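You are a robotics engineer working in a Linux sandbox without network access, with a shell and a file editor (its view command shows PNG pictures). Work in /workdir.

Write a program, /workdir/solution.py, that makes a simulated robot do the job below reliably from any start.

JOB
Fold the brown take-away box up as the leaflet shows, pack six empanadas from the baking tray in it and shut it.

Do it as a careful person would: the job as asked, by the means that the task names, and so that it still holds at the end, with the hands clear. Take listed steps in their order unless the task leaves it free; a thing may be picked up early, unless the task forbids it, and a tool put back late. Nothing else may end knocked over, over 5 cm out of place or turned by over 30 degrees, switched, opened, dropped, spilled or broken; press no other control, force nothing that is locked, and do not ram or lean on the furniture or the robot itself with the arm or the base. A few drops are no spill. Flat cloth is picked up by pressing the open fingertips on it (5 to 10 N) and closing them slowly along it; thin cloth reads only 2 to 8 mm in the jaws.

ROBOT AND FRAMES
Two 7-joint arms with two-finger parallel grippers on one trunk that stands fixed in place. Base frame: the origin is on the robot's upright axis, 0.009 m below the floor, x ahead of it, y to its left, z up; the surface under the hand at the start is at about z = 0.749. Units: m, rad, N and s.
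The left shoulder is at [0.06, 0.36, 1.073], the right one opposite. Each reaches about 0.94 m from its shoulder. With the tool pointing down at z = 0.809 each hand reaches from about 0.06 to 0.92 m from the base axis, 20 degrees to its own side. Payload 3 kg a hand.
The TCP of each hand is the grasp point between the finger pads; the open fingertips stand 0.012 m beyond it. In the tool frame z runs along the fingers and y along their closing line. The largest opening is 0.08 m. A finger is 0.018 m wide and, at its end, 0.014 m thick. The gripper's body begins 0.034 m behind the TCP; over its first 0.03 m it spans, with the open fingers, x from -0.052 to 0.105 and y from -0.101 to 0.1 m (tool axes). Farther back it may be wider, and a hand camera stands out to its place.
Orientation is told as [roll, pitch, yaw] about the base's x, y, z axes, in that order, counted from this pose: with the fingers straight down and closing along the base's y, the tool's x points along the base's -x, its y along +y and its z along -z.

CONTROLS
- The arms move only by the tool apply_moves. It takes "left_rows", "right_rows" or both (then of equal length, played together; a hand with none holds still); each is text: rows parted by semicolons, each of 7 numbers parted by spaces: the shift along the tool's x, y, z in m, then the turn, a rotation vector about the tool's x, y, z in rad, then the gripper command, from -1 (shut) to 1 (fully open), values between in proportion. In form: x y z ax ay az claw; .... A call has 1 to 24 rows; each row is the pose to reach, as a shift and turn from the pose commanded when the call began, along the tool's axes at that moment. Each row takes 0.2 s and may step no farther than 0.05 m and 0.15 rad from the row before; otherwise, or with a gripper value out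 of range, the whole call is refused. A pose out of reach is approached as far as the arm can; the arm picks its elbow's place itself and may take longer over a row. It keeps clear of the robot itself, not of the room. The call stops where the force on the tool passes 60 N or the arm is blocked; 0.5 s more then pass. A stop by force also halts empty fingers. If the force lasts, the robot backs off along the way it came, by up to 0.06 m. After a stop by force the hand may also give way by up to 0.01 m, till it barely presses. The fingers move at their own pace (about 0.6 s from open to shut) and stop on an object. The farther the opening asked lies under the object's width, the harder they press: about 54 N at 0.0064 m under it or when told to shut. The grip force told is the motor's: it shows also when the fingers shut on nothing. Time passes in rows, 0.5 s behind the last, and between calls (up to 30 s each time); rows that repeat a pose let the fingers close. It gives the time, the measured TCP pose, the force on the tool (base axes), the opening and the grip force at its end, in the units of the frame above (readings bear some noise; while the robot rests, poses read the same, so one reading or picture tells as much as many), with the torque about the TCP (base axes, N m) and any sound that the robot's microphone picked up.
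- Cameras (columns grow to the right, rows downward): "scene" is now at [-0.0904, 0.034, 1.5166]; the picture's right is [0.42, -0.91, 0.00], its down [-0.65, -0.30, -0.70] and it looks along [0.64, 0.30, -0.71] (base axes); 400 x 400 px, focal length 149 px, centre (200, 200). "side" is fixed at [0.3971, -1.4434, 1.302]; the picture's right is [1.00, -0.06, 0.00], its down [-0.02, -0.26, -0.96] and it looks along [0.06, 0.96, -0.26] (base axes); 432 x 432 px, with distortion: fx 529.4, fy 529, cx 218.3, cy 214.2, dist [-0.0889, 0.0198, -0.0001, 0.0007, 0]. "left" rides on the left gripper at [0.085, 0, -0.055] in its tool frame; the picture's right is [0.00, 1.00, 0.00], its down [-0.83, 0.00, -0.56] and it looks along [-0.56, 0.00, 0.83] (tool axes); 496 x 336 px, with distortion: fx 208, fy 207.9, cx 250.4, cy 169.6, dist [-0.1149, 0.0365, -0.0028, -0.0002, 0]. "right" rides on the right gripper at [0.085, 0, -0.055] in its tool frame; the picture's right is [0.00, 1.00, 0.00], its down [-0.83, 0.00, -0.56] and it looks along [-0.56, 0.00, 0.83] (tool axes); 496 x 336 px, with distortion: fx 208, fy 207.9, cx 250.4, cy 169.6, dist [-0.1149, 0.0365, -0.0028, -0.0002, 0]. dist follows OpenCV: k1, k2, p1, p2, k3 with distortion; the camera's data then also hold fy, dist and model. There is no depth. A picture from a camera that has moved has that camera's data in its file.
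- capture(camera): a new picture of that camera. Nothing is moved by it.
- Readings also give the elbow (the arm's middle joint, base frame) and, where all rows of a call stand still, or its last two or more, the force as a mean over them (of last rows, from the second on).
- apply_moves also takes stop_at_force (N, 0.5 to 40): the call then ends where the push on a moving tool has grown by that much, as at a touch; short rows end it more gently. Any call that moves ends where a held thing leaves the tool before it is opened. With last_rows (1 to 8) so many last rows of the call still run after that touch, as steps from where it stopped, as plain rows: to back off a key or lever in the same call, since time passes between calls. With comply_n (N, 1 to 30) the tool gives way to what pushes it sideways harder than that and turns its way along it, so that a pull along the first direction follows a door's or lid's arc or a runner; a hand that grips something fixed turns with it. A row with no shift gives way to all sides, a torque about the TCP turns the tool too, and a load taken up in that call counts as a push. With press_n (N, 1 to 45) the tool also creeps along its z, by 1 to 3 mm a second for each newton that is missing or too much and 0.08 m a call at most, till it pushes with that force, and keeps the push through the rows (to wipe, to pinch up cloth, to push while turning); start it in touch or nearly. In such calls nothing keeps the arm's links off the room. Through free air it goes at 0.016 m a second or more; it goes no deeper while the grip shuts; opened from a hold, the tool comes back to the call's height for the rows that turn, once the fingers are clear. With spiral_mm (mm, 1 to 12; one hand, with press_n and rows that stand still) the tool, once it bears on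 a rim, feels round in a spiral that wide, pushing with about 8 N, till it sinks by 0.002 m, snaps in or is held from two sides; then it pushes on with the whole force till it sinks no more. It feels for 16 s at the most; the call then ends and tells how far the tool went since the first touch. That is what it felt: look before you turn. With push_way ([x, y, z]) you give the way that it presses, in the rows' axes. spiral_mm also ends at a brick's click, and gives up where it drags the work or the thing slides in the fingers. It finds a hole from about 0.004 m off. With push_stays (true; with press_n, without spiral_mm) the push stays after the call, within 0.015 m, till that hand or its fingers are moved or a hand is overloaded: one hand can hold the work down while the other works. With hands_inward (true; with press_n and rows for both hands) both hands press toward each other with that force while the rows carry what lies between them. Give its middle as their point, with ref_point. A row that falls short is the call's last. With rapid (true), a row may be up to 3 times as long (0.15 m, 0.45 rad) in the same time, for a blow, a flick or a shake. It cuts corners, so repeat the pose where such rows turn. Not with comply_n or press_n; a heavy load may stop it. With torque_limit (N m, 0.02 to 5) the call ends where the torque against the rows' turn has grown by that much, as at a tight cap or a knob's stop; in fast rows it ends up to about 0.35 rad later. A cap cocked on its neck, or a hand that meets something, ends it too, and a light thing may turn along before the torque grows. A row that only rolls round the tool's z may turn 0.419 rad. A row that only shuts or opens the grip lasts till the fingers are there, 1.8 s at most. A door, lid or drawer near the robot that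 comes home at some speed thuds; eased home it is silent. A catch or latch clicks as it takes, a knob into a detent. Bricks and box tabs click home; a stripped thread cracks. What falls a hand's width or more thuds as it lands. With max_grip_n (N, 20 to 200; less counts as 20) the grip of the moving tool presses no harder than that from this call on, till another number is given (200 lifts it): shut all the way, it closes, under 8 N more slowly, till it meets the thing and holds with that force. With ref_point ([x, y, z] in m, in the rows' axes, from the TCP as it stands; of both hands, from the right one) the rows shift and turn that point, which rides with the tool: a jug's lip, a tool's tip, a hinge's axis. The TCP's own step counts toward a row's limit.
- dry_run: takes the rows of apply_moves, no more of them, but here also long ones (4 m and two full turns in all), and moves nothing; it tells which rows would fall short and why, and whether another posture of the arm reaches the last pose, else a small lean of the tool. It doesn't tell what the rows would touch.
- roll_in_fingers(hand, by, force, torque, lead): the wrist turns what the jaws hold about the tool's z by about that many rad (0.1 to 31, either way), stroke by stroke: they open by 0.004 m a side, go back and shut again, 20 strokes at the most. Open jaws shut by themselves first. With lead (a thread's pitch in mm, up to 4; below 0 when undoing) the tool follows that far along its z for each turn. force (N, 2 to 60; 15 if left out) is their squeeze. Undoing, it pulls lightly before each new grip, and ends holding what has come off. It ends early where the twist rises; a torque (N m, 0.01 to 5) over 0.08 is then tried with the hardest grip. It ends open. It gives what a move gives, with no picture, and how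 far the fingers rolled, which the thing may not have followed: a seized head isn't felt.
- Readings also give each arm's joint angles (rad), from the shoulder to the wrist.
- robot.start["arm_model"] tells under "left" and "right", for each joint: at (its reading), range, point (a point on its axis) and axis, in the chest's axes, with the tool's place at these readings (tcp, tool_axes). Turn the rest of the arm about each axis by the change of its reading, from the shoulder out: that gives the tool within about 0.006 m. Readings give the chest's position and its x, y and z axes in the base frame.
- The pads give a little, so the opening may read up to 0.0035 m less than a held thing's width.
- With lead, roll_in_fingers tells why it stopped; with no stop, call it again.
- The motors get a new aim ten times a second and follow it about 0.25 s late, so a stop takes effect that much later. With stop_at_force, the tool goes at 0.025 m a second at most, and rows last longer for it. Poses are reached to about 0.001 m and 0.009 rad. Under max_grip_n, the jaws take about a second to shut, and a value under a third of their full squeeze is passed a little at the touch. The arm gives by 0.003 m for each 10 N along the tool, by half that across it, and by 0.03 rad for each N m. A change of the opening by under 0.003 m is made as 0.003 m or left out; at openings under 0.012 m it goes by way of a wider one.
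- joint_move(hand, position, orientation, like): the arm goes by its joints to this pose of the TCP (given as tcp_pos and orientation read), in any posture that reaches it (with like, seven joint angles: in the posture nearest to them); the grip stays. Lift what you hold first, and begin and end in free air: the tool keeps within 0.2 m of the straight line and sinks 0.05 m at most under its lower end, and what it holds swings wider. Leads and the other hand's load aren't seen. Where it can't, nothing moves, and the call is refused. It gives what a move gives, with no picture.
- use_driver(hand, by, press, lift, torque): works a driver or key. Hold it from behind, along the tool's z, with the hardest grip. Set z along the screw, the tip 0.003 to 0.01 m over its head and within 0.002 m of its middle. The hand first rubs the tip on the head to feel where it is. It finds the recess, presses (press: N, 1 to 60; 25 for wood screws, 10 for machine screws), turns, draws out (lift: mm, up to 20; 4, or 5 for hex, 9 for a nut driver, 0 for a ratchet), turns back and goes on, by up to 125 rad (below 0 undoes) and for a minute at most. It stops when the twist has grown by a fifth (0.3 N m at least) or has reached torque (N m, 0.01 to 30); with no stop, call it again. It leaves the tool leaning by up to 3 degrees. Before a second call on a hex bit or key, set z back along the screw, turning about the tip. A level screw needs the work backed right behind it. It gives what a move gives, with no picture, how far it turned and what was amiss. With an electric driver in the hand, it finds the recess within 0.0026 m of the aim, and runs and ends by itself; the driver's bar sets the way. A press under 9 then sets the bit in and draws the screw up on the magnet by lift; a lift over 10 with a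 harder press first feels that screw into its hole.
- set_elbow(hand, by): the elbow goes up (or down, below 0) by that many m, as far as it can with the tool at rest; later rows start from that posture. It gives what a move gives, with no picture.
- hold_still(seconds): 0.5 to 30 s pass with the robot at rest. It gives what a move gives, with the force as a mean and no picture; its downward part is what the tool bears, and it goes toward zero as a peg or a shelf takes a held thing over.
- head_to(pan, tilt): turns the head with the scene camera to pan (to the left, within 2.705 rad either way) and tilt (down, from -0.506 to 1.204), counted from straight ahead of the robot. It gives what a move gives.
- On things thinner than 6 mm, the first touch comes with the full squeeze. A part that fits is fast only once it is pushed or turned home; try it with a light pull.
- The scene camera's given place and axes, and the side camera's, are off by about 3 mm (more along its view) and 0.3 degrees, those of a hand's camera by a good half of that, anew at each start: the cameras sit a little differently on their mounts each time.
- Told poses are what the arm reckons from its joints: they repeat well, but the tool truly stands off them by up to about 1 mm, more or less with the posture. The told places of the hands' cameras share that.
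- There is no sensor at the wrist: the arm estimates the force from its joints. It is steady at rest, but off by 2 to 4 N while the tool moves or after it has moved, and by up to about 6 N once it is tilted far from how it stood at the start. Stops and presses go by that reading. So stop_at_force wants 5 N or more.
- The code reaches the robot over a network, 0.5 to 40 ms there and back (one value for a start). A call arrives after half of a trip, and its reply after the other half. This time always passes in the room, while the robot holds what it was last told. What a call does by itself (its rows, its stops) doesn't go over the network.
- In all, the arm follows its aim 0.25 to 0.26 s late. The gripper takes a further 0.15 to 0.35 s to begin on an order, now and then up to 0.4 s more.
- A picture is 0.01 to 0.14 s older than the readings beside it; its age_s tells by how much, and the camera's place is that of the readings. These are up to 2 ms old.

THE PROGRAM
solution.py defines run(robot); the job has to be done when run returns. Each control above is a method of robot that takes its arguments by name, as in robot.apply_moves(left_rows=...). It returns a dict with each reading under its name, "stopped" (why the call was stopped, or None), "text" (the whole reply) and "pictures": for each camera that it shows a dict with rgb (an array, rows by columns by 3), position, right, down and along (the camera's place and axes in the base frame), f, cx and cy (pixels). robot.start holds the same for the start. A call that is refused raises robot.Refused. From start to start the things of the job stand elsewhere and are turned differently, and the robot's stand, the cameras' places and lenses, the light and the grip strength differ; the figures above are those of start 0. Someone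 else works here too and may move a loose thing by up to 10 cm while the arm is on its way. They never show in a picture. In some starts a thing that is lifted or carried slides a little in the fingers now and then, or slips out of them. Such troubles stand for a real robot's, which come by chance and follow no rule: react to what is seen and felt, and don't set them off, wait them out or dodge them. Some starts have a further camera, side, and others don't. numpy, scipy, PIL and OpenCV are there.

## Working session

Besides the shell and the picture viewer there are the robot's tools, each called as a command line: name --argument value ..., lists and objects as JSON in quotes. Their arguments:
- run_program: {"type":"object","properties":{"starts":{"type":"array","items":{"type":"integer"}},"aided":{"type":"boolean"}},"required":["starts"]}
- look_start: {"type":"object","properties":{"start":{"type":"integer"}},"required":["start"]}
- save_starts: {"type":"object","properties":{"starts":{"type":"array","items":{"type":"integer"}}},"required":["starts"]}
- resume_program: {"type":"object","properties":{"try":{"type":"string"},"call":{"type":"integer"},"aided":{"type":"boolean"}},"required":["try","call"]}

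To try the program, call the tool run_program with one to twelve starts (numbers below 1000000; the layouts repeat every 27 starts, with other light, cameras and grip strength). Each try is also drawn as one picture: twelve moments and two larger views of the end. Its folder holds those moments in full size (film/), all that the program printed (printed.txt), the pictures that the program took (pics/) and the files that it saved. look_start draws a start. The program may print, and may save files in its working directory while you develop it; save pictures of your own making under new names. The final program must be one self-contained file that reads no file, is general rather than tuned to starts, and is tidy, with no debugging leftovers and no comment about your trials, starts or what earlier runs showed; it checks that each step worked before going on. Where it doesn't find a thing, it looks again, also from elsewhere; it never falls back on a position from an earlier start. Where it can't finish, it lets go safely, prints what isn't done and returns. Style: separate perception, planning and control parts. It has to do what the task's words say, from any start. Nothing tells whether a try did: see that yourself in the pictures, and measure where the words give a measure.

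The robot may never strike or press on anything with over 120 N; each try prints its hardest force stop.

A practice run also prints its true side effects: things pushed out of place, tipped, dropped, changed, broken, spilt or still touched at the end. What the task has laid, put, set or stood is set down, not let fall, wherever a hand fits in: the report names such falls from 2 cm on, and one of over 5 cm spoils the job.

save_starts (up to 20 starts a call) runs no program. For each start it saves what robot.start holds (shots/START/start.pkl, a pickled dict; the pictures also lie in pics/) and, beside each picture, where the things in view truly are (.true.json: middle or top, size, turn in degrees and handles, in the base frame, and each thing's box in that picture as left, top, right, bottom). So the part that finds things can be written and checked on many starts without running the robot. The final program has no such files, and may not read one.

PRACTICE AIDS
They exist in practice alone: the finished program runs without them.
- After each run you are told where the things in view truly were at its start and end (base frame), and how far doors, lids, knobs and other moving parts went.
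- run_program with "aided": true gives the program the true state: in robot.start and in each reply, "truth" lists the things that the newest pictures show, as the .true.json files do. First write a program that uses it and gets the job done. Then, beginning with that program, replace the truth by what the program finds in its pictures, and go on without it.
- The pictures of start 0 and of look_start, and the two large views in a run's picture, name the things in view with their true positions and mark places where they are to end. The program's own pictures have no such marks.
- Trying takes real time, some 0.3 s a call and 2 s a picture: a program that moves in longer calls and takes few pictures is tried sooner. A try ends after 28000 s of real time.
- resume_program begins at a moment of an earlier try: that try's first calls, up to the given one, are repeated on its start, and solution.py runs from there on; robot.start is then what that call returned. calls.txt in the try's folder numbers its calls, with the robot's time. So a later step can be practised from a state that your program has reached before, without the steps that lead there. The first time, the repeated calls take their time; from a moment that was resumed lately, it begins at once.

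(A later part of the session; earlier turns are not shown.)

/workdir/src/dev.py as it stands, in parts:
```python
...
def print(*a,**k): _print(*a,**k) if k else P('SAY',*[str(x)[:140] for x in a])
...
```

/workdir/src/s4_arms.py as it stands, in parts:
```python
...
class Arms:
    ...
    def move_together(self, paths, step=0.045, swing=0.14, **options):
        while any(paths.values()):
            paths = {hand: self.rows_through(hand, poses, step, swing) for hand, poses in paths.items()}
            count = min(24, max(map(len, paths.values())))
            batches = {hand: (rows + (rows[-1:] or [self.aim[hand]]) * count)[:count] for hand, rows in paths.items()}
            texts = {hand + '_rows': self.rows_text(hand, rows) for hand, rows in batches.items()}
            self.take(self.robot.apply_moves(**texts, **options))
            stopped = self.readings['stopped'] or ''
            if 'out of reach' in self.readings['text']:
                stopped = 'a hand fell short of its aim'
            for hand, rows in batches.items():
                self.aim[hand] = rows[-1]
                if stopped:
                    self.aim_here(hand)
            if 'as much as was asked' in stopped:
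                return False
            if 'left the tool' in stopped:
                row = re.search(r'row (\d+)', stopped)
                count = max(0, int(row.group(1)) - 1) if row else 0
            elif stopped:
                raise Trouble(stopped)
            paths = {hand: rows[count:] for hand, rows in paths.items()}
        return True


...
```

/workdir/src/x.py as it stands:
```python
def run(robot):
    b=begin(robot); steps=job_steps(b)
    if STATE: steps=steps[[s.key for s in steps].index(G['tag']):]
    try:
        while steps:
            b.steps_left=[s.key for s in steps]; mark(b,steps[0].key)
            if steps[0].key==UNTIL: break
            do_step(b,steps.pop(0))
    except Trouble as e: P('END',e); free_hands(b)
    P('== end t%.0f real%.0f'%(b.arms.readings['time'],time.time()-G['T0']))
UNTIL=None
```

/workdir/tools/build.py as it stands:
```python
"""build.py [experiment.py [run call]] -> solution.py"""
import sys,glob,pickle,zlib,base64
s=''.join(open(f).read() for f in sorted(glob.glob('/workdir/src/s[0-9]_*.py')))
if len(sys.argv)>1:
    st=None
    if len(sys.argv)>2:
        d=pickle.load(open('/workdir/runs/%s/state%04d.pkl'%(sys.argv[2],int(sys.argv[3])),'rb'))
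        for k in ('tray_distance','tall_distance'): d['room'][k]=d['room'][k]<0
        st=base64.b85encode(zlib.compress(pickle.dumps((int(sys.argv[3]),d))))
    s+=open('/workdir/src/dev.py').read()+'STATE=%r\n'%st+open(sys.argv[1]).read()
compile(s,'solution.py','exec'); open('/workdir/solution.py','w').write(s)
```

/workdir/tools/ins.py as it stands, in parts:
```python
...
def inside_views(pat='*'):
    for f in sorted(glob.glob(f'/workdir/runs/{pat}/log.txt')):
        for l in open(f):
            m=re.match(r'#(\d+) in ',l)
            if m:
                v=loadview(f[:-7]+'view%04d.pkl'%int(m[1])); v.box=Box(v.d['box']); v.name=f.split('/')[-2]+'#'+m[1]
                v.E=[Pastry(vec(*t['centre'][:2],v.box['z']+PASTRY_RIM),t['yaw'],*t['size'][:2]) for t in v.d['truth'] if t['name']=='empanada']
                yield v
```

```bash
cd /workdir && python tools/build.py src/x.py && cat > tools/l.sh <<'E'
#!/bin/bash
# l.sh n : compact logs of the last n runs
for d in $(ls -d /workdir/runs/*|tail -$1); do echo "--- $(basename $d)"; python - $d <<'PY'
import sys,re
o=''
for l in open(sys.argv[1]+'/log.txt'):
    l=l.rstrip(); m=re.match(r'#\d+ (?:look|around) +([\d. ]*?) *(?:d\[ *(-?\d+) +(-?\d+) +(-?\d+)\] y(-?\d+))?(?: ([A-Za-z].*))?$',l)
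    if m and float((m[1] or '1').split()[-1])>0.75 and all(abs(int(m[i] or 0))<=4 for i in (2,3,4,5)):
        for n,a,b in re.findall(r'(\S+) (-?\d+)\((-?\d+)\)',m[6] or ''):
            if n=='inn' or n[0]=='S' and int(a)>87 and 'fro' in l or n[0]=='E' and abs(int(a)-int(b))<8: continue
            o+=' %s'%a if abs(int(a)-int(b))<6 or n=='top' else ' %s:%s(%s)'%(n,a,b)
    elif ' == ' in l: o+=' |'+re.sub(r"[ ()']|== | t\d+ real\d+" if 'end' not in l else '== ','',l.replace('== ','').split(' t')[0] if 'end' not in l else l)
    elif 'left the tool' in l: o+='~'
    elif 'click, click' in l: o+=' CLICK'+l.split()[0]
    elif re.match(r'#\d+ in ',l): a,b=(x.count('(') for x in l.split('T:')); o+=' in%d'%a+('(%d)'%b if a!=b else '')
    elif 'pick True' in l: o+='+'
    elif 'slid to' in l: o+=' slid'+re.sub(r'(\.\d\d)\d*',r'\1',re.sub(r' +',' ',l.split('slid to')[1].split('miss')[0]))
    elif 'passed its limit' in l and ' ! ' in l: o+=' !%s:%s:%sN'%(l.split()[0],l.split()[2],re.search(r'limit at (\d+)',l)[1])
    elif 'survey' in l: o+=re.sub(r' +',' ',l.split('{')[0].split('scale')[1])
    elif ' > ' in l: o+=' '+re.sub(r' \w+[-+]?=',' ',l.split(' > ')[1][10:])+';'
    else: o+='\n'+l[:170]
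print(o.strip())
PY
tail -4 $d/printed.txt|cut -c1-200; done
E
tools/l.sh 1
```

```text
--- 075_start5
1.0000 d[-1 0 -2] y0  |#8side,-1 -2 6 30 78 |#109side,1 -1 -2 11 36 81 |#243ears,1 |#269ears,-1 |#296 0 2 7 28 69 |#444front~~ CLICK#478 92 |#482wing,-1 slid [0.56 0.02] 9  -0 9 40 58 |#591wing,1 0 9 43 58 |#698flap -1 8 42 88 |#805pack in0+ in1+ in2 in2+ in3+ in4+ in5 in5
#972 pick False r0.62 W46.1 w44.1 g2.6 z6.7 in5 in5+ in6 |#1008lid -0 0 14 0 53,158 90 58 88 87 82; 53,157 90 78 88 88 96; W-:82(88) 88 53,157 90 90 88 88 90; |#1071 end t1510 real1670
```

run_program --starts '[12,3,13,19,7,26]' --aided true

```text
start 12: the program ran to its end; ended at 2872 s after 1819 calls; force stops 0; side effects: order sheet was pushed out of place; picture: runs/076_start12/film.png
truly, at the start (base frame, m): brown take-away box middle [0.526, -0.425, 0.75], turned 136.0 degrees; empanada middle [0.8, -0.093, 0.764], turned -136.0 degrees; brown take-away box inside top [0.525, -0.426, 0.751], turned 136.0 degrees; empanada middle [0.819, 0.036, 0.764], turned -135.0 degrees; empanada middle [0.744, -0.032, 0.764], turned -143.0 degrees; empanada middle [0.67, -0.1, 0.764], turned -134.0 degrees; empanada middle [0.874, -0.025, 0.764], turned -140.0 degrees; empanada middle [0.725, -0.161, 0.764], turned -141.0 degrees; brown take-away box right side middle [0.43, -0.333, 0.75], turned to 0.0 degrees (shut 90.0, open 0.0); brown take-away box front wall middle [0.617, -0.33, 0.75], turned to -0.0 degrees (shut 90.0, open 0.0); brown take-away box right front ear middle [0.522, -0.238, 0.75], turned to -0.0 degrees (shut 90.0, open 0.0); brown take-away box wall top middle [0.637, -0.309, 0.75], turned to -0.0 degrees (shut 90.0, open 0.0); brown take-away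 box inner wall middle [0.657, -0.288, 0.75], turned to -0.0 degrees (shut 90.0, open 0.0); brown take-away box back wall middle [0.434, -0.52, 0.75], turned to -0.0 degrees (shut 90.0, open 0.0); brown take-away box left side middle [0.621, -0.517, 0.75], turned to 0.0 degrees (shut 90.0, open 0.0); brown take-away box right back ear middle [0.339, -0.428, 0.75], turned to 0.0 degrees (shut 90.0, open 0.0)
truly, at the end (base frame, m): brown take-away box middle [0.449, -0.313, 0.75], turned 169.0 degrees; empanada middle [0.498, -0.328, 0.762], turned 171.0 degrees; brown take-away box inside top [0.448, -0.315, 0.751], turned 169.0 degrees; empanada middle [0.487, -0.39, 0.762], turned 171.0 degrees; empanada middle [0.509, -0.265, 0.762], turned 171.0 degrees; empanada middle [0.393, -0.352, 0.762], turned 170.0 degrees; empanada middle [0.888, 0.033, 0.764], turned -161.0 degrees; empanada middle [0.942, -0.052, 0.764], turned -146.0 degrees; baking tray middle [0.837, -0.079, 0.753], turned -54.0 degrees; brown take-away box wall top middle [0.468, -0.212, 0.803], turned to 82.6 degrees (shut 90.0, open 0.0); brown take-away box left front ear middle [0.544, -0.226, 0.776], turned to 89.6 degrees (shut 90.0, open 0.0); brown take-away box right front ear middle [0.392, -0.198, 0.776], turned to 89.6 degrees (shut 90.0, open 0.0); brown take-away box front wall middle [0.468, -0.209, 0.776], turned to 89.5 degrees (shut 90.0, open 0.0); brown take-away box inner wall middle [0.467, -0.215, 0.777], turned to 96.6 degrees (shut 90.0, open 0.0)
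truly, parts that move: brown take-away box right side turns from 90 (shut) to 0 (open) degrees: 0 at the start, 0 to 140.5 on the way, 88.9 at the end; brown take-away box front wall turns from 90 (shut) to 0 (open) degrees: -0 at the start, -0.1 to 90.9 on the way, 89.5 at the end; brown take-away box right front ear turns from 90 (shut) to 0 (open) degrees: -0 at the start, -9.3 to 151.9 on the way, 89.6 at the end; brown take-away box wall top turns from 90 (shut) to 0 (open) degrees: -0 at the start, -2.4 to 84 on the way, 82.6 at the end; brown take-away box inner wall turns from 90 (shut) to 0 (open) degrees: -0 at the start, -0 to 134.5 on the way, 96.6 at the end; brown take-away box back wall turns from 90 (shut) to 0 (open) degrees: -0 at the start, -0.6 to 0.5 on the way, 0 at the end; brown take-away box left side turns from 90 (shut) to 0 (open) degrees: 0 at the start, 0 to 137.6 on the way, 89.4 at the end; brown take-away box right back ear turns from 90 (shut) to 0 (open) degrees: 0 at the start, -9.3 to 155 on the way, 89 at the end

start 3: the program ran to its end; ended at 1406 s after 943 calls; force stops 27, the hardest at 89 N; side effects: none; picture: runs/076_start3/film.png
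truly, at the start (base frame, m): brown take-away box middle [0.494, -0.052, 0.744], turned 164.0 degrees; empanada middle [0.623, 0.419, 0.758], turned -17.0 degrees; brown take-away box inside top [0.494, -0.053, 0.745], turned 164.0 degrees; empanada middle [0.726, 0.382, 0.758], turned -22.0 degrees; empanada middle [0.519, 0.455, 0.758], turned -21.0 degrees; empanada middle [0.7, 0.308, 0.758], turned -15.0 degrees; empanada middle [0.493, 0.381, 0.758], turned -16.0 degrees; empanada middle [0.596, 0.345, 0.758], turned -24.0 degrees; brown take-away box left side middle [0.622, -0.088, 0.744], turned to 0.0 degrees (shut 90.0, open 0.0); brown take-away box left front ear middle [0.657, 0.039, 0.744], turned to -0.0 degrees (shut 90.0, open 0.0); brown take-away box front wall middle [0.53, 0.075, 0.744], turned to -0.0 degrees (shut 90.0, open 0.0); box leaflet middle [0.771, -0.163, 0.875], turned -93.0 degrees; brown take-away box wall top middle [0.538, 0.103, 0.744], turned to -0.0 degrees (shut 90.0, open 0.0); brown take-away box inner wall middle [0.546, 0.131, 0.744], turned to 0.0 degrees (shut 90.0, open 0.0); baking tray middle [0.61, 0.382, 0.747], turned 71.0 degrees; brown take-away box left back ear middle [0.586, -0.214, 0.744], turned to 0.0 degrees (shut 90.0, open 0.0)
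truly, at the end (base frame, m): brown take-away box middle [0.453, 0.066, 0.744], turned -172.0 degrees; empanada middle [0.623, 0.419, 0.758], turned -17.0 degrees; brown take-away box inside top [0.453, 0.065, 0.745], turned -172.0 degrees; empanada middle [0.726, 0.382, 0.758], turned -22.0 degrees; empanada middle [0.519, 0.455, 0.758], turned -21.0 degrees; empanada middle [0.7, 0.308, 0.758], turned -15.0 degrees; empanada middle [0.493, 0.381, 0.758], turned -16.0 degrees; empanada middle [0.596, 0.345, 0.758], turned -24.0 degrees; brown take-away box right lid wing middle [0.374, -0.212, 0.757], turned to 39.9 degrees (shut 90.0, open 0.0); brown take-away box lid middle [0.491, -0.191, 0.744], turned to 0.0 degrees (shut 90.0, open 0.0); brown take-away box lid flap middle [0.509, -0.312, 0.744], turned to 0.1 degrees (shut 90.0, open 0.0); brown take-away box right back ear middle [0.391, -0.048, 0.77], turned to 88.5 degrees (shut 90.0, open 0.0); brown take-away box back wall middle [0.472, -0.064, 0.744], turned to -0.0 degrees (shut 90.0, open 0.0); brown take-away box left lid wing middle [0.613, -0.176, 0.744], turned to 0.2 degrees (shut 90.0, open 0.0); brown take-away box left back ear middle [0.545, -0.025, 0.77], turned to 88.4 degrees (shut 90.0, open 0.0); baking tray middle [0.61, 0.382, 0.747], turned 71.0 degrees
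truly, parts that move: brown take-away box left side turns from 90 (shut) to 0 (open) degrees: 0 at the start, 0 to 137.5 on the way, 89.5 at the end; brown take-away box left front ear turns from 90 (shut) to 0 (open) degrees: -0 at the start, -3.5 to 154.2 on the way, 89.6 at the end; brown take-away box front wall turns from 90 (shut) to 0 (open) degrees: -0 at the start, -0.1 to 91.8 on the way, 89.5 at the end; brown take-away box wall top turns from 90 (shut) to 0 (open) degrees: -0 at the start, -2 to 86 on the way, 84.3 at the end; brown take-away box inner wall turns from 90 (shut) to 0 (open) degrees: 0 at the start, 0 to 133 on the way, 94.8 at the end; brown take-away box left back ear turns from 90 (shut) to 0 (open) degrees: 0 at the start, -3.5 to 153.6 on the way, 88.4 at the end; brown take-away box right back ear turns from 90 (shut) to 0 (open) degrees: 0 at the start, -4.8 to 153.9 on the way, 88.5 at the end; brown take-away box right lid wing turns from 90 (shut) to 0 (open) degrees: 0 at the start, 0 to 70.6 on the way, 39.9 at the end

start 13: the program ran to its end; ended at 1479 s after 1027 calls; force stops 0; side effects: none; picture: runs/076_start13/film.png
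truly, at the start (base frame, m): brown take-away box middle [0.554, -0.045, 0.75], turned -169.0 degrees; empanada middle [0.682, 0.27, 0.764], turned 123.0 degrees; brown take-away box inside top [0.554, -0.047, 0.751], turned -169.0 degrees; empanada middle [0.628, 0.495, 0.764], turned 129.0 degrees; empanada middle [0.558, 0.446, 0.764], turned 122.0 degrees; empanada middle [0.752, 0.319, 0.764], turned 128.0 degrees; empanada middle [0.62, 0.358, 0.764], turned 127.0 degrees; empanada middle [0.69, 0.407, 0.764], turned 120.0 degrees; brown take-away box front wall middle [0.529, 0.084, 0.75], turned to -0.0 degrees (shut 90.0, open 0.0); brown take-away box right side middle [0.424, -0.07, 0.75], turned to 0.0 degrees (shut 90.0, open 0.0); brown take-away box right front ear middle [0.399, 0.06, 0.75], turned to -0.0 degrees (shut 90.0, open 0.0); brown take-away box wall top middle [0.524, 0.113, 0.75], turned to -0.0 degrees (shut 90.0, open 0.0); brown take-away box inner wall middle [0.518, 0.141, 0.75], turned to -0.0 degrees (shut 90.0, open 0.0); brown take-away box left side middle [0.684, -0.021, 0.75], turned to 0.0 degrees (shut 90.0, open 0.0); brown take-away box back wall middle [0.578, -0.175, 0.75], turned to -0.0 degrees (shut 90.0, open 0.0); brown take-away box left front ear middle [0.659, 0.109, 0.75], turned to -0.0 degrees (shut 90.0, open 0.0)
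truly, at the end (base frame, m): brown take-away box middle [0.528, -0.048, 0.75], turned -174.0 degrees; empanada middle [0.581, -0.099, 0.762], turned -170.0 degrees; brown take-away box inside top [0.528, -0.05, 0.751], turned -174.0 degrees; empanada middle [0.561, 0.023, 0.762], turned -174.0 degrees; empanada middle [0.574, -0.049, 0.762], turned -172.0 degrees; empanada middle [0.492, -0.11, 0.762], turned -171.0 degrees; empanada middle [0.476, 0.016, 0.762], turned -174.0 degrees; empanada middle [0.485, -0.06, 0.762], turned -172.0 degrees; brown take-away box right lid wing middle [0.444, -0.322, 0.768], turned to 57.6 degrees (shut 90.0, open 0.0); brown take-away box lid flap middle [0.568, -0.41, 0.772], turned to 81.5 degrees (shut 90.0, open 0.0); brown take-away box lid middle [0.557, -0.306, 0.75], turned to -0.0 degrees (shut 90.0, open 0.0); brown take-away box left lid wing middle [0.67, -0.297, 0.768], turned to 58.6 degrees (shut 90.0, open 0.0); brown take-away box right back ear middle [0.462, -0.159, 0.776], turned to 88.9 degrees (shut 90.0, open 0.0); baking tray middle [0.654, 0.382, 0.753], turned -145.0 degrees; brown take-away box back wall middle [0.543, -0.179, 0.75], turned to 0.0 degrees (shut 90.0, open 0.0); brown take-away box left back ear middle [0.617, -0.142, 0.776], turned to 89.1 degrees (shut 90.0, open 0.0)
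truly, parts that move: brown take-away box front wall turns from 90 (shut) to 0 (open) degrees: -0 at the start, -0.1 to 92.8 on the way, 89.5 at the end; brown take-away box right side turns from 90 (shut) to 0 (open) degrees: 0 at the start, 0 to 136.4 on the way, 88.9 at the end; brown take-away box right front ear turns from 90 (shut) to 0 (open) degrees: -0 at the start, -1.7 to 152.7 on the way, 89.6 at the end; brown take-away box wall top turns from 90 (shut) to 0 (open) degrees: -0 at the start, -2 to 83.6 on the way, 82.3 at the end; brown take-away box inner wall turns from 90 (shut) to 0 (open) degrees: -0 at the start, -0 to 131.9 on the way, 96.8 at the end; brown take-away box left side turns from 90 (shut) to 0 (open) degrees: 0 at the start, 0 to 136.2 on the way, 88.9 at the end; brown take-away box back wall turns from 90 (shut) to 0 (open) degrees: -0 at the start, -1.2 to 11.1 on the way, 0 at the end; brown take-away box left front ear turns from 90 (shut) to 0 (open) degrees: -0 at the start, -1.3 to 151.7 on the way, 89.6 at the end

start 19: the program ran to its end; ended at 1910 s after 1241 calls; force stops 0; side effects: none; picture: runs/076_start19/film.png
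truly, at the start (base frame, m): brown take-away box middle [0.661, -0.086, 0.746], turned 152.0 degrees; empanada middle [0.859, 0.221, 0.76], turned -50.0 degrees; brown take-away box inside top [0.66, -0.088, 0.747], turned 152.0 degrees; empanada middle [0.8, 0.166, 0.76], turned -43.0 degrees; empanada middle [0.721, 0.368, 0.76], turned -49.0 degrees; empanada middle [0.79, 0.294, 0.76], turned -45.0 degrees; empanada middle [0.732, 0.239, 0.76], turned -52.0 degrees; empanada middle [0.663, 0.313, 0.76], turned -44.0 degrees; brown take-away box right back ear middle [0.483, -0.141, 0.746], turned to 0.0 degrees (shut 90.0, open 0.0); brown take-away box right side middle [0.544, -0.025, 0.746], turned to 0.0 degrees (shut 90.0, open 0.0); baking tray middle [0.761, 0.267, 0.749], turned 43.0 degrees; brown take-away box right lid wing middle [0.43, -0.262, 0.746], turned to 0.0 degrees (shut 90.0, open 0.0); brown take-away box right front ear middle [0.605, 0.092, 0.746], turned to -0.0 degrees (shut 90.0, open 0.0); brown take-away box back wall middle [0.6, -0.203, 0.746], turned to -0.0 degrees (shut 90.0, open 0.0); brown take-away box lid middle [0.541, -0.316, 0.746], turned to 0.0 degrees (shut 90.0, open 0.0); brown take-away box front wall middle [0.722, 0.031, 0.746], turned to -0.0 degrees (shut 90.0, open 0.0)
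truly, at the end (base frame, m): brown take-away box middle [0.573, -0.061, 0.746], turned 174.0 degrees; empanada middle [0.611, -0.142, 0.758], turned -6.0 degrees; brown take-away box inside top [0.573, -0.062, 0.747], turned 174.0 degrees; empanada middle [0.63, -0.008, 0.758], turned 1.0 degrees; empanada middle [0.622, -0.077, 0.758], turned -5.0 degrees; empanada middle [0.513, -0.133, 0.758], turned -4.0 degrees; empanada middle [0.531, 0.002, 0.758], turned -2.0 degrees; empanada middle [0.524, -0.064, 0.758], turned -5.0 degrees; brown take-away box right back ear middle [0.484, -0.154, 0.772], turned to 90.0 degrees (shut 90.0, open 0.0); brown take-away box right front ear middle [0.508, 0.05, 0.772], turned to 89.6 degrees (shut 90.0, open 0.0); brown take-away box back wall middle [0.562, -0.165, 0.772], turned to 90.4 degrees (shut 90.0, open 0.0); brown take-away box wall top middle [0.584, 0.042, 0.799], turned to 83.0 degrees (shut 90.0, open 0.0); brown take-away box right lid wing middle [0.471, -0.05, 0.774], turned to 88.0 degrees (shut 90.0, open 0.0); brown take-away box right side middle [0.467, -0.049, 0.772], turned to 89.3 degrees (shut 90.0, open 0.0); brown take-away box left back ear middle [0.639, -0.171, 0.772], turned to 90.0 degrees (shut 90.0, open 0.0); brown take-away box front wall middle [0.585, 0.045, 0.772], turned to 89.5 degrees (shut 90.0, open 0.0)
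truly, parts that move: brown take-away box right back ear turns from 90 (shut) to 0 (open) degrees: 0 at the start, -5.4 to 153.2 on the way, 90 at the end; brown take-away box right side turns from 90 (shut) to 0 (open) degrees: 0 at the start, 0 to 138.5 on the way, 89.3 at the end; brown take-away box right lid wing turns from 90 (shut) to 0 (open) degrees: 0 at the start, 0 to 105.7 on the way, 88 at the end; brown take-away box right front ear turns from 90 (shut) to 0 (open) degrees: -0 at the start, -5.4 to 152 on the way, 89.6 at the end; brown take-away box back wall turns from 90 (shut) to 0 (open) degrees: -0 at the start, -0.7 to 90.5 on the way, 90.4 at the end; brown take-away box lid turns from 90 (shut) to 0 (open) degrees: 0 at the start, -1.9 to 91 on the way, 91 at the end; brown take-away box front wall turns from 90 (shut) to 0 (open) degrees: -0 at the start, -0.1 to 91.6 on the way, 89.5 at the end; brown take-away box lid flap turns from 90 (shut) to 0 (open) degrees: 0 at the start, 0 to 147.1 on the way, 89.3 at the end

start 7: the program ran to its end; ended at 1419 s after 975 calls; force stops 0; side effects: none; picture: runs/076_start7/film.png
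truly, at the start (base frame, m): brown take-away box middle [0.655, -0.059, 0.735], turned 174.0 degrees; empanada middle [0.799, 0.311, 0.75], turned 19.0 degrees; brown take-away box inside top [0.655, -0.06, 0.736], turned 174.0 degrees; empanada middle [0.667, 0.346, 0.75], turned 22.0 degrees; empanada middle [0.702, 0.268, 0.75], turned 27.0 degrees; empanada middle [0.896, 0.353, 0.75], turned 28.0 degrees; empanada middle [0.862, 0.432, 0.75], turned 21.0 degrees; empanada middle [0.764, 0.389, 0.75], turned 26.0 degrees; brown take-away box right side middle [0.523, -0.044, 0.735], turned to 0.0 degrees (shut 90.0, open 0.0); brown take-away box right back ear middle [0.509, -0.175, 0.735], turned to 0.0 degrees (shut 90.0, open 0.0); brown take-away box right front ear middle [0.537, 0.087, 0.735], turned to -0.0 degrees (shut 90.0, open 0.0); brown take-away box inner wall middle [0.675, 0.13, 0.735], turned to -0.0 degrees (shut 90.0, open 0.0); brown take-away box back wall middle [0.641, -0.19, 0.735], turned to -0.0 degrees (shut 90.0, open 0.0); brown take-away box front wall middle [0.669, 0.073, 0.735], turned to -0.0 degrees (shut 90.0, open 0.0); brown take-away box wall top middle [0.672, 0.102, 0.735], turned to -0.0 degrees (shut 90.0, open 0.0); brown take-away box right lid wing middle [0.504, -0.307, 0.735], turned to 0.0 degrees (shut 90.0, open 0.0)
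truly, at the end (base frame, m): brown take-away box middle [0.62, -0.042, 0.735], turned 177.0 degrees; empanada middle [0.666, -0.119, 0.748], turned -1.0 degrees; brown take-away box inside top [0.62, -0.044, 0.736], turned 177.0 degrees; empanada middle [0.671, 0.026, 0.748], turned 5.0 degrees; empanada middle [0.669, -0.053, 0.748], turned -1.0 degrees; empanada middle [0.563, -0.116, 0.748], turned 0.0 degrees; empanada middle [0.575, 0.02, 0.748], turned 4.0 degrees; empanada middle [0.573, -0.049, 0.748], turned 0.0 degrees; brown take-away box right back ear middle [0.536, -0.141, 0.761], turned to 90.0 degrees (shut 90.0, open 0.0); brown take-away box right front ear middle [0.548, 0.065, 0.761], turned to 89.6 degrees (shut 90.0, open 0.0); brown take-away box back wall middle [0.614, -0.147, 0.761], turned to 90.5 degrees (shut 90.0, open 0.0); brown take-away box wall top middle [0.626, 0.061, 0.788], turned to 82.4 degrees (shut 90.0, open 0.0); brown take-away box right lid wing middle [0.517, -0.037, 0.765], turned to 88.0 degrees (shut 90.0, open 0.0); brown take-away box right side middle [0.513, -0.036, 0.761], turned to 89.3 degrees (shut 90.0, open 0.0); brown take-away box front wall middle [0.626, 0.063, 0.761], turned to 89.5 degrees (shut 90.0, open 0.0); brown take-away box inner wall middle [0.625, 0.057, 0.762], turned to 96.8 degrees (shut 90.0, open 0.0)
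truly, parts that move: brown take-away box right side turns from 90 (shut) to 0 (open) degrees: 0 at the start, 0 to 143.7 on the way, 89.3 at the end; brown take-away box right back ear turns from 90 (shut) to 0 (open) degrees: 0 at the start, -17.3 to 154.3 on the way, 90 at the end; brown take-away box right front ear turns from 90 (shut) to 0 (open) degrees: -0 at the start, -17.3 to 152.2 on the way, 89.6 at the end; brown take-away box inner wall turns from 90 (shut) to 0 (open) degrees: -0 at the start, -0 to 133.1 on the way, 96.8 at the end; brown take-away box back wall turns from 90 (shut) to 0 (open) degrees: -0 at the start, -0.9 to 90.5 on the way, 90.5 at the end; brown take-away box front wall turns from 90 (shut) to 0 (open) degrees: -0 at the start, -0.1 to 90.9 on the way, 89.5 at the end; brown take-away box wall top turns from 90 (shut) to 0 (open) degrees: -0 at the start, -0.7 to 84.3 on the way, 82.4 at the end; brown take-away box right lid wing turns from 90 (shut) to 0 (open) degrees: 0 at the start, 0 to 101.5 on the way, 88 at the end

start 26: the program ran to its end; ended at 2051 s after 1288 calls; force stops 0; side effects: none; picture: runs/076_start26/film.png
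truly, at the start (base frame, m): brown take-away box middle [0.566, 0.131, 0.748], turned 173.0 degrees; empanada middle [0.351, 0.559, 0.761], turned 26.0 degrees; brown take-away box inside top [0.566, 0.13, 0.749], turned 173.0 degrees; empanada middle [0.485, 0.543, 0.761], turned 23.0 degrees; empanada middle [0.448, 0.612, 0.761], turned 30.0 degrees; empanada middle [0.546, 0.664, 0.761], turned 25.0 degrees; empanada middle [0.387, 0.491, 0.761], turned 31.0 degrees; empanada middle [0.582, 0.595, 0.761], turned 32.0 degrees; baking tray middle [0.466, 0.578, 0.751], turned 118.0 degrees; brown take-away box right back ear middle [0.419, 0.017, 0.748], turned to 0.0 degrees (shut 90.0, open 0.0); brown take-away box right side middle [0.435, 0.148, 0.748], turned to 0.0 degrees (shut 90.0, open 0.0); brown take-away box back wall middle [0.55, 0.0, 0.748], turned to -0.0 degrees (shut 90.0, open 0.0); brown take-away box right front ear middle [0.451, 0.279, 0.748], turned to -0.0 degrees (shut 90.0, open 0.0); brown take-away box right lid wing middle [0.411, -0.115, 0.748], turned to 0.0 degrees (shut 90.0, open 0.0); brown take-away box inner wall middle [0.59, 0.32, 0.748], turned to -0.0 degrees (shut 90.0, open 0.0); brown take-away box lid middle [0.534, -0.126, 0.748], turned to 0.0 degrees (shut 90.0, open 0.0)
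truly, at the end (base frame, m): brown take-away box middle [0.518, 0.07, 0.748], turned -176.0 degrees; empanada middle [0.567, 0.061, 0.76], turned 7.0 degrees; brown take-away box inside top [0.518, 0.068, 0.749], turned -176.0 degrees; empanada middle [0.561, 0.149, 0.76], turned 7.0 degrees; empanada middle [0.563, 0.105, 0.76], turned 5.0 degrees; empanada middle [0.475, 0.03, 0.76], turned 6.0 degrees; empanada middle [0.47, 0.142, 0.76], turned 1.0 degrees; empanada middle [0.472, 0.074, 0.76], turned 5.0 degrees; baking tray middle [0.467, 0.578, 0.751], turned 118.0 degrees; brown take-away box right lid wing middle [0.424, -0.201, 0.766], turned to 59.2 degrees (shut 90.0, open 0.0); brown take-away box lid flap middle [0.544, -0.293, 0.77], turned to 81.4 degrees (shut 90.0, open 0.0); brown take-away box lid middle [0.536, -0.189, 0.748], turned to -0.0 degrees (shut 90.0, open 0.0); brown take-away box left lid wing middle [0.649, -0.185, 0.766], turned to 59.3 degrees (shut 90.0, open 0.0); brown take-away box right back ear middle [0.447, -0.04, 0.774], turned to 86.5 degrees (shut 90.0, open 0.0); brown take-away box back wall middle [0.527, -0.062, 0.748], turned to 0.0 degrees (shut 90.0, open 0.0); brown take-away box left back ear middle [0.603, -0.028, 0.774], turned to 87.6 degrees (shut 90.0, open 0.0)
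truly, parts that move: brown take-away box right back ear turns from 90 (shut) to 0 (open) degrees: 0 at the start, -7.5 to 164.6 on the way, 86.5 at the end; brown take-away box right side turns from 90 (shut) to 0 (open) degrees: 0 at the start, 0 to 139.6 on the way, 88.8 at the end; brown take-away box back wall turns from 90 (shut) to 0 (open) degrees: -0 at the start, -1.6 to 13.4 on the way, 0 at the end; brown take-away box right front ear turns from 90 (shut) to 0 (open) degrees: -0 at the start, -7.5 to 152.2 on the way, 89.6 at the end; brown take-away box right lid wing turns from 90 (shut) to 0 (open) degrees: 0 at the start, 0 to 104.4 on the way, 59.2 at the end; brown take-away box inner wall turns from 90 (shut) to 0 (open) degrees: -0 at the start, -0 to 128.4 on the way, 97 at the end; brown take-away box lid turns from 90 (shut) to 0 (open) degrees: 0 at the start, 0 to 11.9 on the way, -0 at the end; brown take-away box lid flap turns from 90 (shut) to 0 (open) degrees: 0 at the start, 0 to 145.5 on the way, 81.4 at the end
```

```bash
cd /workdir; tools/l.sh 6
```

```text
--- 076_start12
1.0000 d[-1 0 0] y-0  |#8side,-1 0 12 33 82 |#145side,1 slid [ 0.47 -0.32] -9  1 9 34 81 |#290ears,1 slid [ 0.49 -0.25] 0  |#324ears,-1 |#350 slid [ 0.46 -0.32] -8  1 4 4 17 34 slid [ 0.45 -0.32] -9  35 72 |#560front
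#561 ! close_front_wall 1343 left hand out of reach, approached as far as the arm can: row 11 (row 11: the arm would meet the other arm; short by 0.021 m and 0.14 rad)
#561 SAY Trying again to lock the front wall: a hand fell short of its aim fro:-16(0)~~ CLICK#612 92 |#616wing,-1 1 10 34 59 |#744wing,1
#746 look 0.98 d[-4 -6  0] y0
#752 look 0.97 d[-2 -5  0] y-0 slid [ 0.45 -0.32] -9  -1 -0 11 41 59 |#902flap 0 -3 1 13 44 88 |#1072pack in0
#1093 pick False r0.67 W44.2 w43.6 g2.1 z10.0 in0+ in1+ in2 in2+ in3
#1197 pick False r0.82 W43.4 w42.4 g0.0 z12.5 in3
#1212 pick False r0.82 W43.0 w43.2 g3.0 z9.3 in3+ in4
#1252 ! pick 1446 right hand out of reach, approached as far as the arm can: row 9 (row 9: the arm is stretched; short by 0.003 m and 0.0 rad)
#1252 TROUBLE in pick a hand fell short of its aim in4
#1291 pick False r0.89 W44.4 w38.0 g0.5 z10.5 in4
#1305 ! pick 1446 right hand out of reach, approached as far as the arm can: row 16 (row 16: the arm is stretched; short by 0.003 m and 0.0 rad)
#1305 TROUBLE in pick a hand fell short of its aim in4
#1319 ! pick 1445 right hand out of reach, approached as far as the arm can: row 3 (row 3: the arm is stretched; short by 0.015 m and 0.0 rad)
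#1319 TROUBLE in pick a hand fell short of its aim in4
#1374 pick False r0.91 W43.8 w34.5 g0.0 z9.2 in4
#1387 ! pick 1446 right hand out of reach, approached as far as the arm can: row 7 (row 7: the arm is stretched; short by 0.003 m and 0.0 rad)
#1387 TROUBLE in pick a hand fell short of its aim in4
#1399 pick False r0.93 W43.6 w80.0 g0.1 z73.3 in4
#1414 ! pick 1446 right hand out of reach, approached as far as the arm can: row 7 (row 7: the arm is stretched; short by 0.003 m and 0.0 rad)
#1414 TROUBLE in pick a hand fell short of its aim in4
#1424 ! look_closely 1420 right hand out of reach, approached as far as the arm can: row 2 (row 2: the arm is stretched; short by 0.004 m and 0.035 rad)
#1424 TROUBLE in pick a hand fell short of its aim in4
#1438 ! pick 1446 right hand out of reach, approached as far as the arm can: row 8 (row 8: the arm is stretched; short by 0.003 m and 0.0 rad)
#1438 TROUBLE in pick a hand fell short of its aim in4
#1450 pick False r0.93 W43.4 w80.0 g0.0 z72.6
#1451 SAY Trying again to pack the empanadas: only 4 empanadas are in the box in4
#1472 ! pick 1446 right hand out of reach, approached as far as the arm can: row 8 (row 8: the arm is stretched; short by 0.003 m and 0.0 rad)
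#1472 TROUBLE in pick a hand fell short of its aim in4
#1485 ! pick 1446 right hand out of reach, approached as far as the arm can: row 8 (row 8: the arm is stretched; short by 0.003 m and 0.0 rad)
#1485 TROUBLE in pick a hand fell short of its aim in4
#1497 pick False r0.93 W43.4 w80.0 g0.0 z72.7 in4
#1510 ! pick 1446 right hand out of reach, approached as far as the arm can: row 8 (row 8: the arm is stretched; short by 0.004 m and 0.0 rad)
#1510 TROUBLE in pick a hand fell short of its aim in4
#1522 pick False r0.93 W43.4 w80.0 g0.1 z74.8 in4
#1537 ! pick 1446 right hand out of reach, approached as far as the arm can: row 8 (row 8: the arm is stretched; short by 0.004 m and 0.0 rad)
#1537 TROUBLE in pick a hand fell short of its aim in4
#1549 pick False r0.93 W43.8 w80.0 g0.0 z74.1 in4
#1563 ! pick 1446 right hand out of reach, approached as far as the arm can: row 8 (row 8: the arm is stretched; short by 0.003 m and 0.0 rad)
#1563 TROUBLE in pick a hand fell short of its aim in4
#1575 pick False r0.94 W43.8 w80.0 g0.2 z74.0 in4
#1589 ! pick 1446 right hand out of reach, approached as far as the arm can: row 8 (row 8: the arm is stretched; short by 0.004 m and 0.0 rad)
#1589 TROUBLE in pick a hand fell short of its aim in4
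#1601 pick False r0.93 W43.5 w80.0 g0.0 z72.0 in4
#1614 ! pick 1446 right hand out of reach, approached as far as the arm can: row 6 (row 6: the arm is stretched; short by 0.003 m and 0.0 rad)
#1614 TROUBLE in pick a hand fell short of its aim in4
#1626 pick False r0.93 W43.7 w80.0 g0.0 z72.8 in4
#1639 ! pick 1446 right hand out of reach, approached as far as the arm can: row 7 (row 7: the arm is stretched; short by 0.003 m and 0.0 rad)
#1639 TROUBLE in pick a hand fell short of its aim in4
#1651 pick False r0.94 W43.3 w80.0 g0.1 z71.1 in4
#1664 ! pick 1446 right hand out of reach, approached as far as the arm can: row 7 (row 7: the arm is stretched; short by 0.004 m and 0.0 rad)
#1664 TROUBLE in pick a hand fell short of its aim in4
#1676 pick False r0.93 W43.5 w80.0 g0.0 z73.0 in4
#1691 ! pick 1446 right hand out of reach, approached as far as the arm can: row 8 (row 8: the arm is stretched; short by 0.003 m and 0.0 rad)
#1691 TROUBLE in pick a hand fell short of its aim
#1692 SAY Trying again to pack the empanadas: only 4 empanadas are in the box in4
#1715 ! pick 1446 right hand out of reach, approached as far as the arm can: row 6 (row 6: the arm is stretched; short by 0.003 m and 0.0 rad)
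#1715 TROUBLE in pick a hand fell short of its aim in4
#1729 ! pick 1446 right hand out of reach, approached as far as the arm can: row 6 (row 6: the arm is stretched; short by 0.003 m and 0.0 rad)
#1729 TROUBLE in pick a hand fell short of its aim in4
#1740 pick False r0.93 W43.6 w80.0 g0.0 z73.8 in4
#1753 ! pick 1446 right hand out of reach, approached as far as the arm can: row 7 (row 7: the arm is stretched; short by 0.004 m and 0.0 rad)
#1753 TROUBLE in pick a hand fell short of its aim in4
#1765 pick False r0.94 W43.3 w80.0 g0.0 z72.9 in4
#1780 ! pick 1446 right hand out of reach, approached as far as the arm can: row 8 (row 8: the arm is stretched; short by 0.004 m and 0.0 rad)
#1780 TROUBLE in pick a hand fell short of its aim in4
#1790 ! look_closely 1420 right hand out of reach, approached as far as the arm can: row 2 (row 2: the arm is stretched; short by 0.004 m and 0.035 rad)
#1790 TROUBLE in pick a hand fell short of its aim in4
#1805 ! pick 1446 right hand out of reach, approached as far as the arm can: row 9 (row 9: the arm is stretched; short by 0.004 m and 0.0 rad)
#1805 TROUBLE in pick a hand fell short of its aim in4
#1816 pick False r0.93 W42.8 w80.0 g0.1 z73.2
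#1817 ! let_go 1010 right hand out of reach, approached as far as the arm can: row 1 (row 1: the arm is stretched; short by 0.003 m and 0.0 rad)
#1817 END a hand fell short of its aim |#1819 end t2872 real2753
--- 076_start13
1.0000 d[-1 0 0] y0  |#8side,-1 -1 7 30 78 |#103side,1 slid [ 0.54 -0.04] 6  1 11 35 79 |#211ears,1 |#237ears,-1 |#264 1 13 35 72 |#371front~~ CLICK#402 92 |#406wing,-1 -0 8 40 57 |#497wing,1 1 1 12 43 59 |#611flap -1 10 41 88 |#709pack in0+ in1+ in2 in2+ in3+ in4
#865 pick False r0.69 W41.4 w31.0 g0.1 z6.2 in4+ in5 in5
#926 pick False r0.58 W40.9 w37.0 g3.1 z10.5 in5 in5+ in6 |#961lid 1 -2 2 -2
#976 SAY Trying again to shut the lid: the lid does not stay off the table 2 -2 2 -2
#1001 SAY Trying again to shut the lid: the lid does not stay off the table 2 -2 1 -2
#1025 END the lid does not stay off the table |#1027 end t1479 real1628
--- 076_start19
1.0000 d[ 0 -1 -1] y-0  |#8side,-1 -1 11 34 80 |#149side,1 slid [ 0.59 -0.08 ] -10  0 1 13 36 79 |#325ears,1 |#351ears,-1 |#377 1 13 33 74 |#539front~~ CLICK#580 92 |#584wing,-1 0 9 37 61 |#710wing,1 -0 11 40 57 |#843flap -1 9 39 88 |#977pack in0+ in1+ in2 in2+ in3+ in4+ in5 in5
#1149 pick False r0.81 W46.8 w45.9 g1.8 z8.8 in5+ in6 |#1180lid 1 -1 18 -4 52,152 90 53 87 87 83; 48,131 90 79 87 87 96; W-:82(88) 88 48,131 90 91 88 87 89; |#1241 end t1909 real2257
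--- 076_start26
1.0000 d[ 0 -2 0] y0  |#8side,-1 -2 6 28
#149 look 0.77 d[4 6 0] y-0 S- 86(81) |#149side,1 slid [0.54 0.06] 3  1 1 11 33 80 |#322ears,1 |#348ears,-1 |#375 2 11 30 69 |#537front~ CLICK#569 92 |#573wing,-1 1 9 37 60 |#705wing,1 -2 11 40 60 |#835flap -0 10 40 88 |#968pack in0~+ in1~~~+ in2 in2~+ in3+ in4~+ in5 in5
#1188 pick False r0.58 W44.4 w45.3 g1.4 z9.4 in5+ in6 |#1220lid 1 -2 2 -2
#1236 SAY Trying again to shut the lid: the lid does not stay off the table 1 -2 1 -2
#1261 SAY Trying again to shut the lid: the lid does not stay off the table 1 -2 1 -2
#1286 END the lid does not stay off the table |#1288 end t2051 real2376
--- 076_start3
1.0000 d[ 0 -1 1] y-0  |#8side,-1 0 13 34 80 |#141side,1 slid [0.46 0.08] -0  -1 -1 -1 10 35
#313 look 0.84 d[-8  5  1] y1 S- 69(80) S+ 88(80) |#313ears,1 slid [0.46 0.08] -1  |#349ears,-1 |#375 -0 13 35 73 |#521front~~ CLICK#564 93 |#568wing,-1 slid [0.44 0.06] 6  3 4 13 40 !#706:push_over:60N 40 !#714:push_over:66N 40 !#722:push_over:78N 40 !#732:push_over:60N 40 !#740:push_over:72N 40 !#748:push_over:65N 40 !#756:push_over:63N
#757 SAY Trying again to fold a wing of the lid up: a flap does not stay up 40 !#773:push_over:70N 40 !#781:push_over:60N 41 !#789:push_over:69N 40 !#797:push_over:80N 40 !#807:push_over:77N 40 !#815:push_over:65N 40 !#823:push_over:79N 39 !#831:push_over:63N 40 !#840:push_over:60N 40 !#850:push_over:89N
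#851 SAY Trying again to fold a wing of the lid up: a flap does not stay up 39 !#868:push_over:66N 40 !#876:push_over:76N 41 !#884:push_over:76N 40 !#892:push_over:67N 39 !#900:push_over:61N 40 !#908:push_over:61N 40 !#916:push_over:65N 40 !#924:push_over:68N 40 !#932:push_over:83N 39 !#940:push_over:63N
#941 END a flap does not stay up |#943 end t1406 real1512
--- 076_start7
1.0000 d[ 1 0 -1] y0  |#7side,-1 1 7 28 S-:92(84) |#104side,1
#106 look 0.82 d[ 8  0 -1] y0
#112 look 0.84 d[ 8  3 -1] y-0 slid [ 0.62 -0.04] -4  2 9 34 79 |#212ears,1 |#238ears,-1 |#264 -0 14 31 74 |#372front~ CLICK#412 91 |#416wing,-1 0 9 41 58 |#511wing,1 -0 7 42 58 |#611flap 1 11 41 89 |#706pack in0+ in1+ in2 in2+ in3+ in4
#831 pick False r0.80 W48.0 w47.5 g2.1 z8.9 in4+ in5 in5
#882 pick False r0.84 W48.7 w47.5 g2.0 z8.7 in5 in5+ in6 |#915lid 0 -0 16 -2 54,159 90 55 87 87 84; 51,147 90 79 87 88 96; W-:80(88) 88 51,147 90 90 88 88 90; |#975 end t1418 real1629
```

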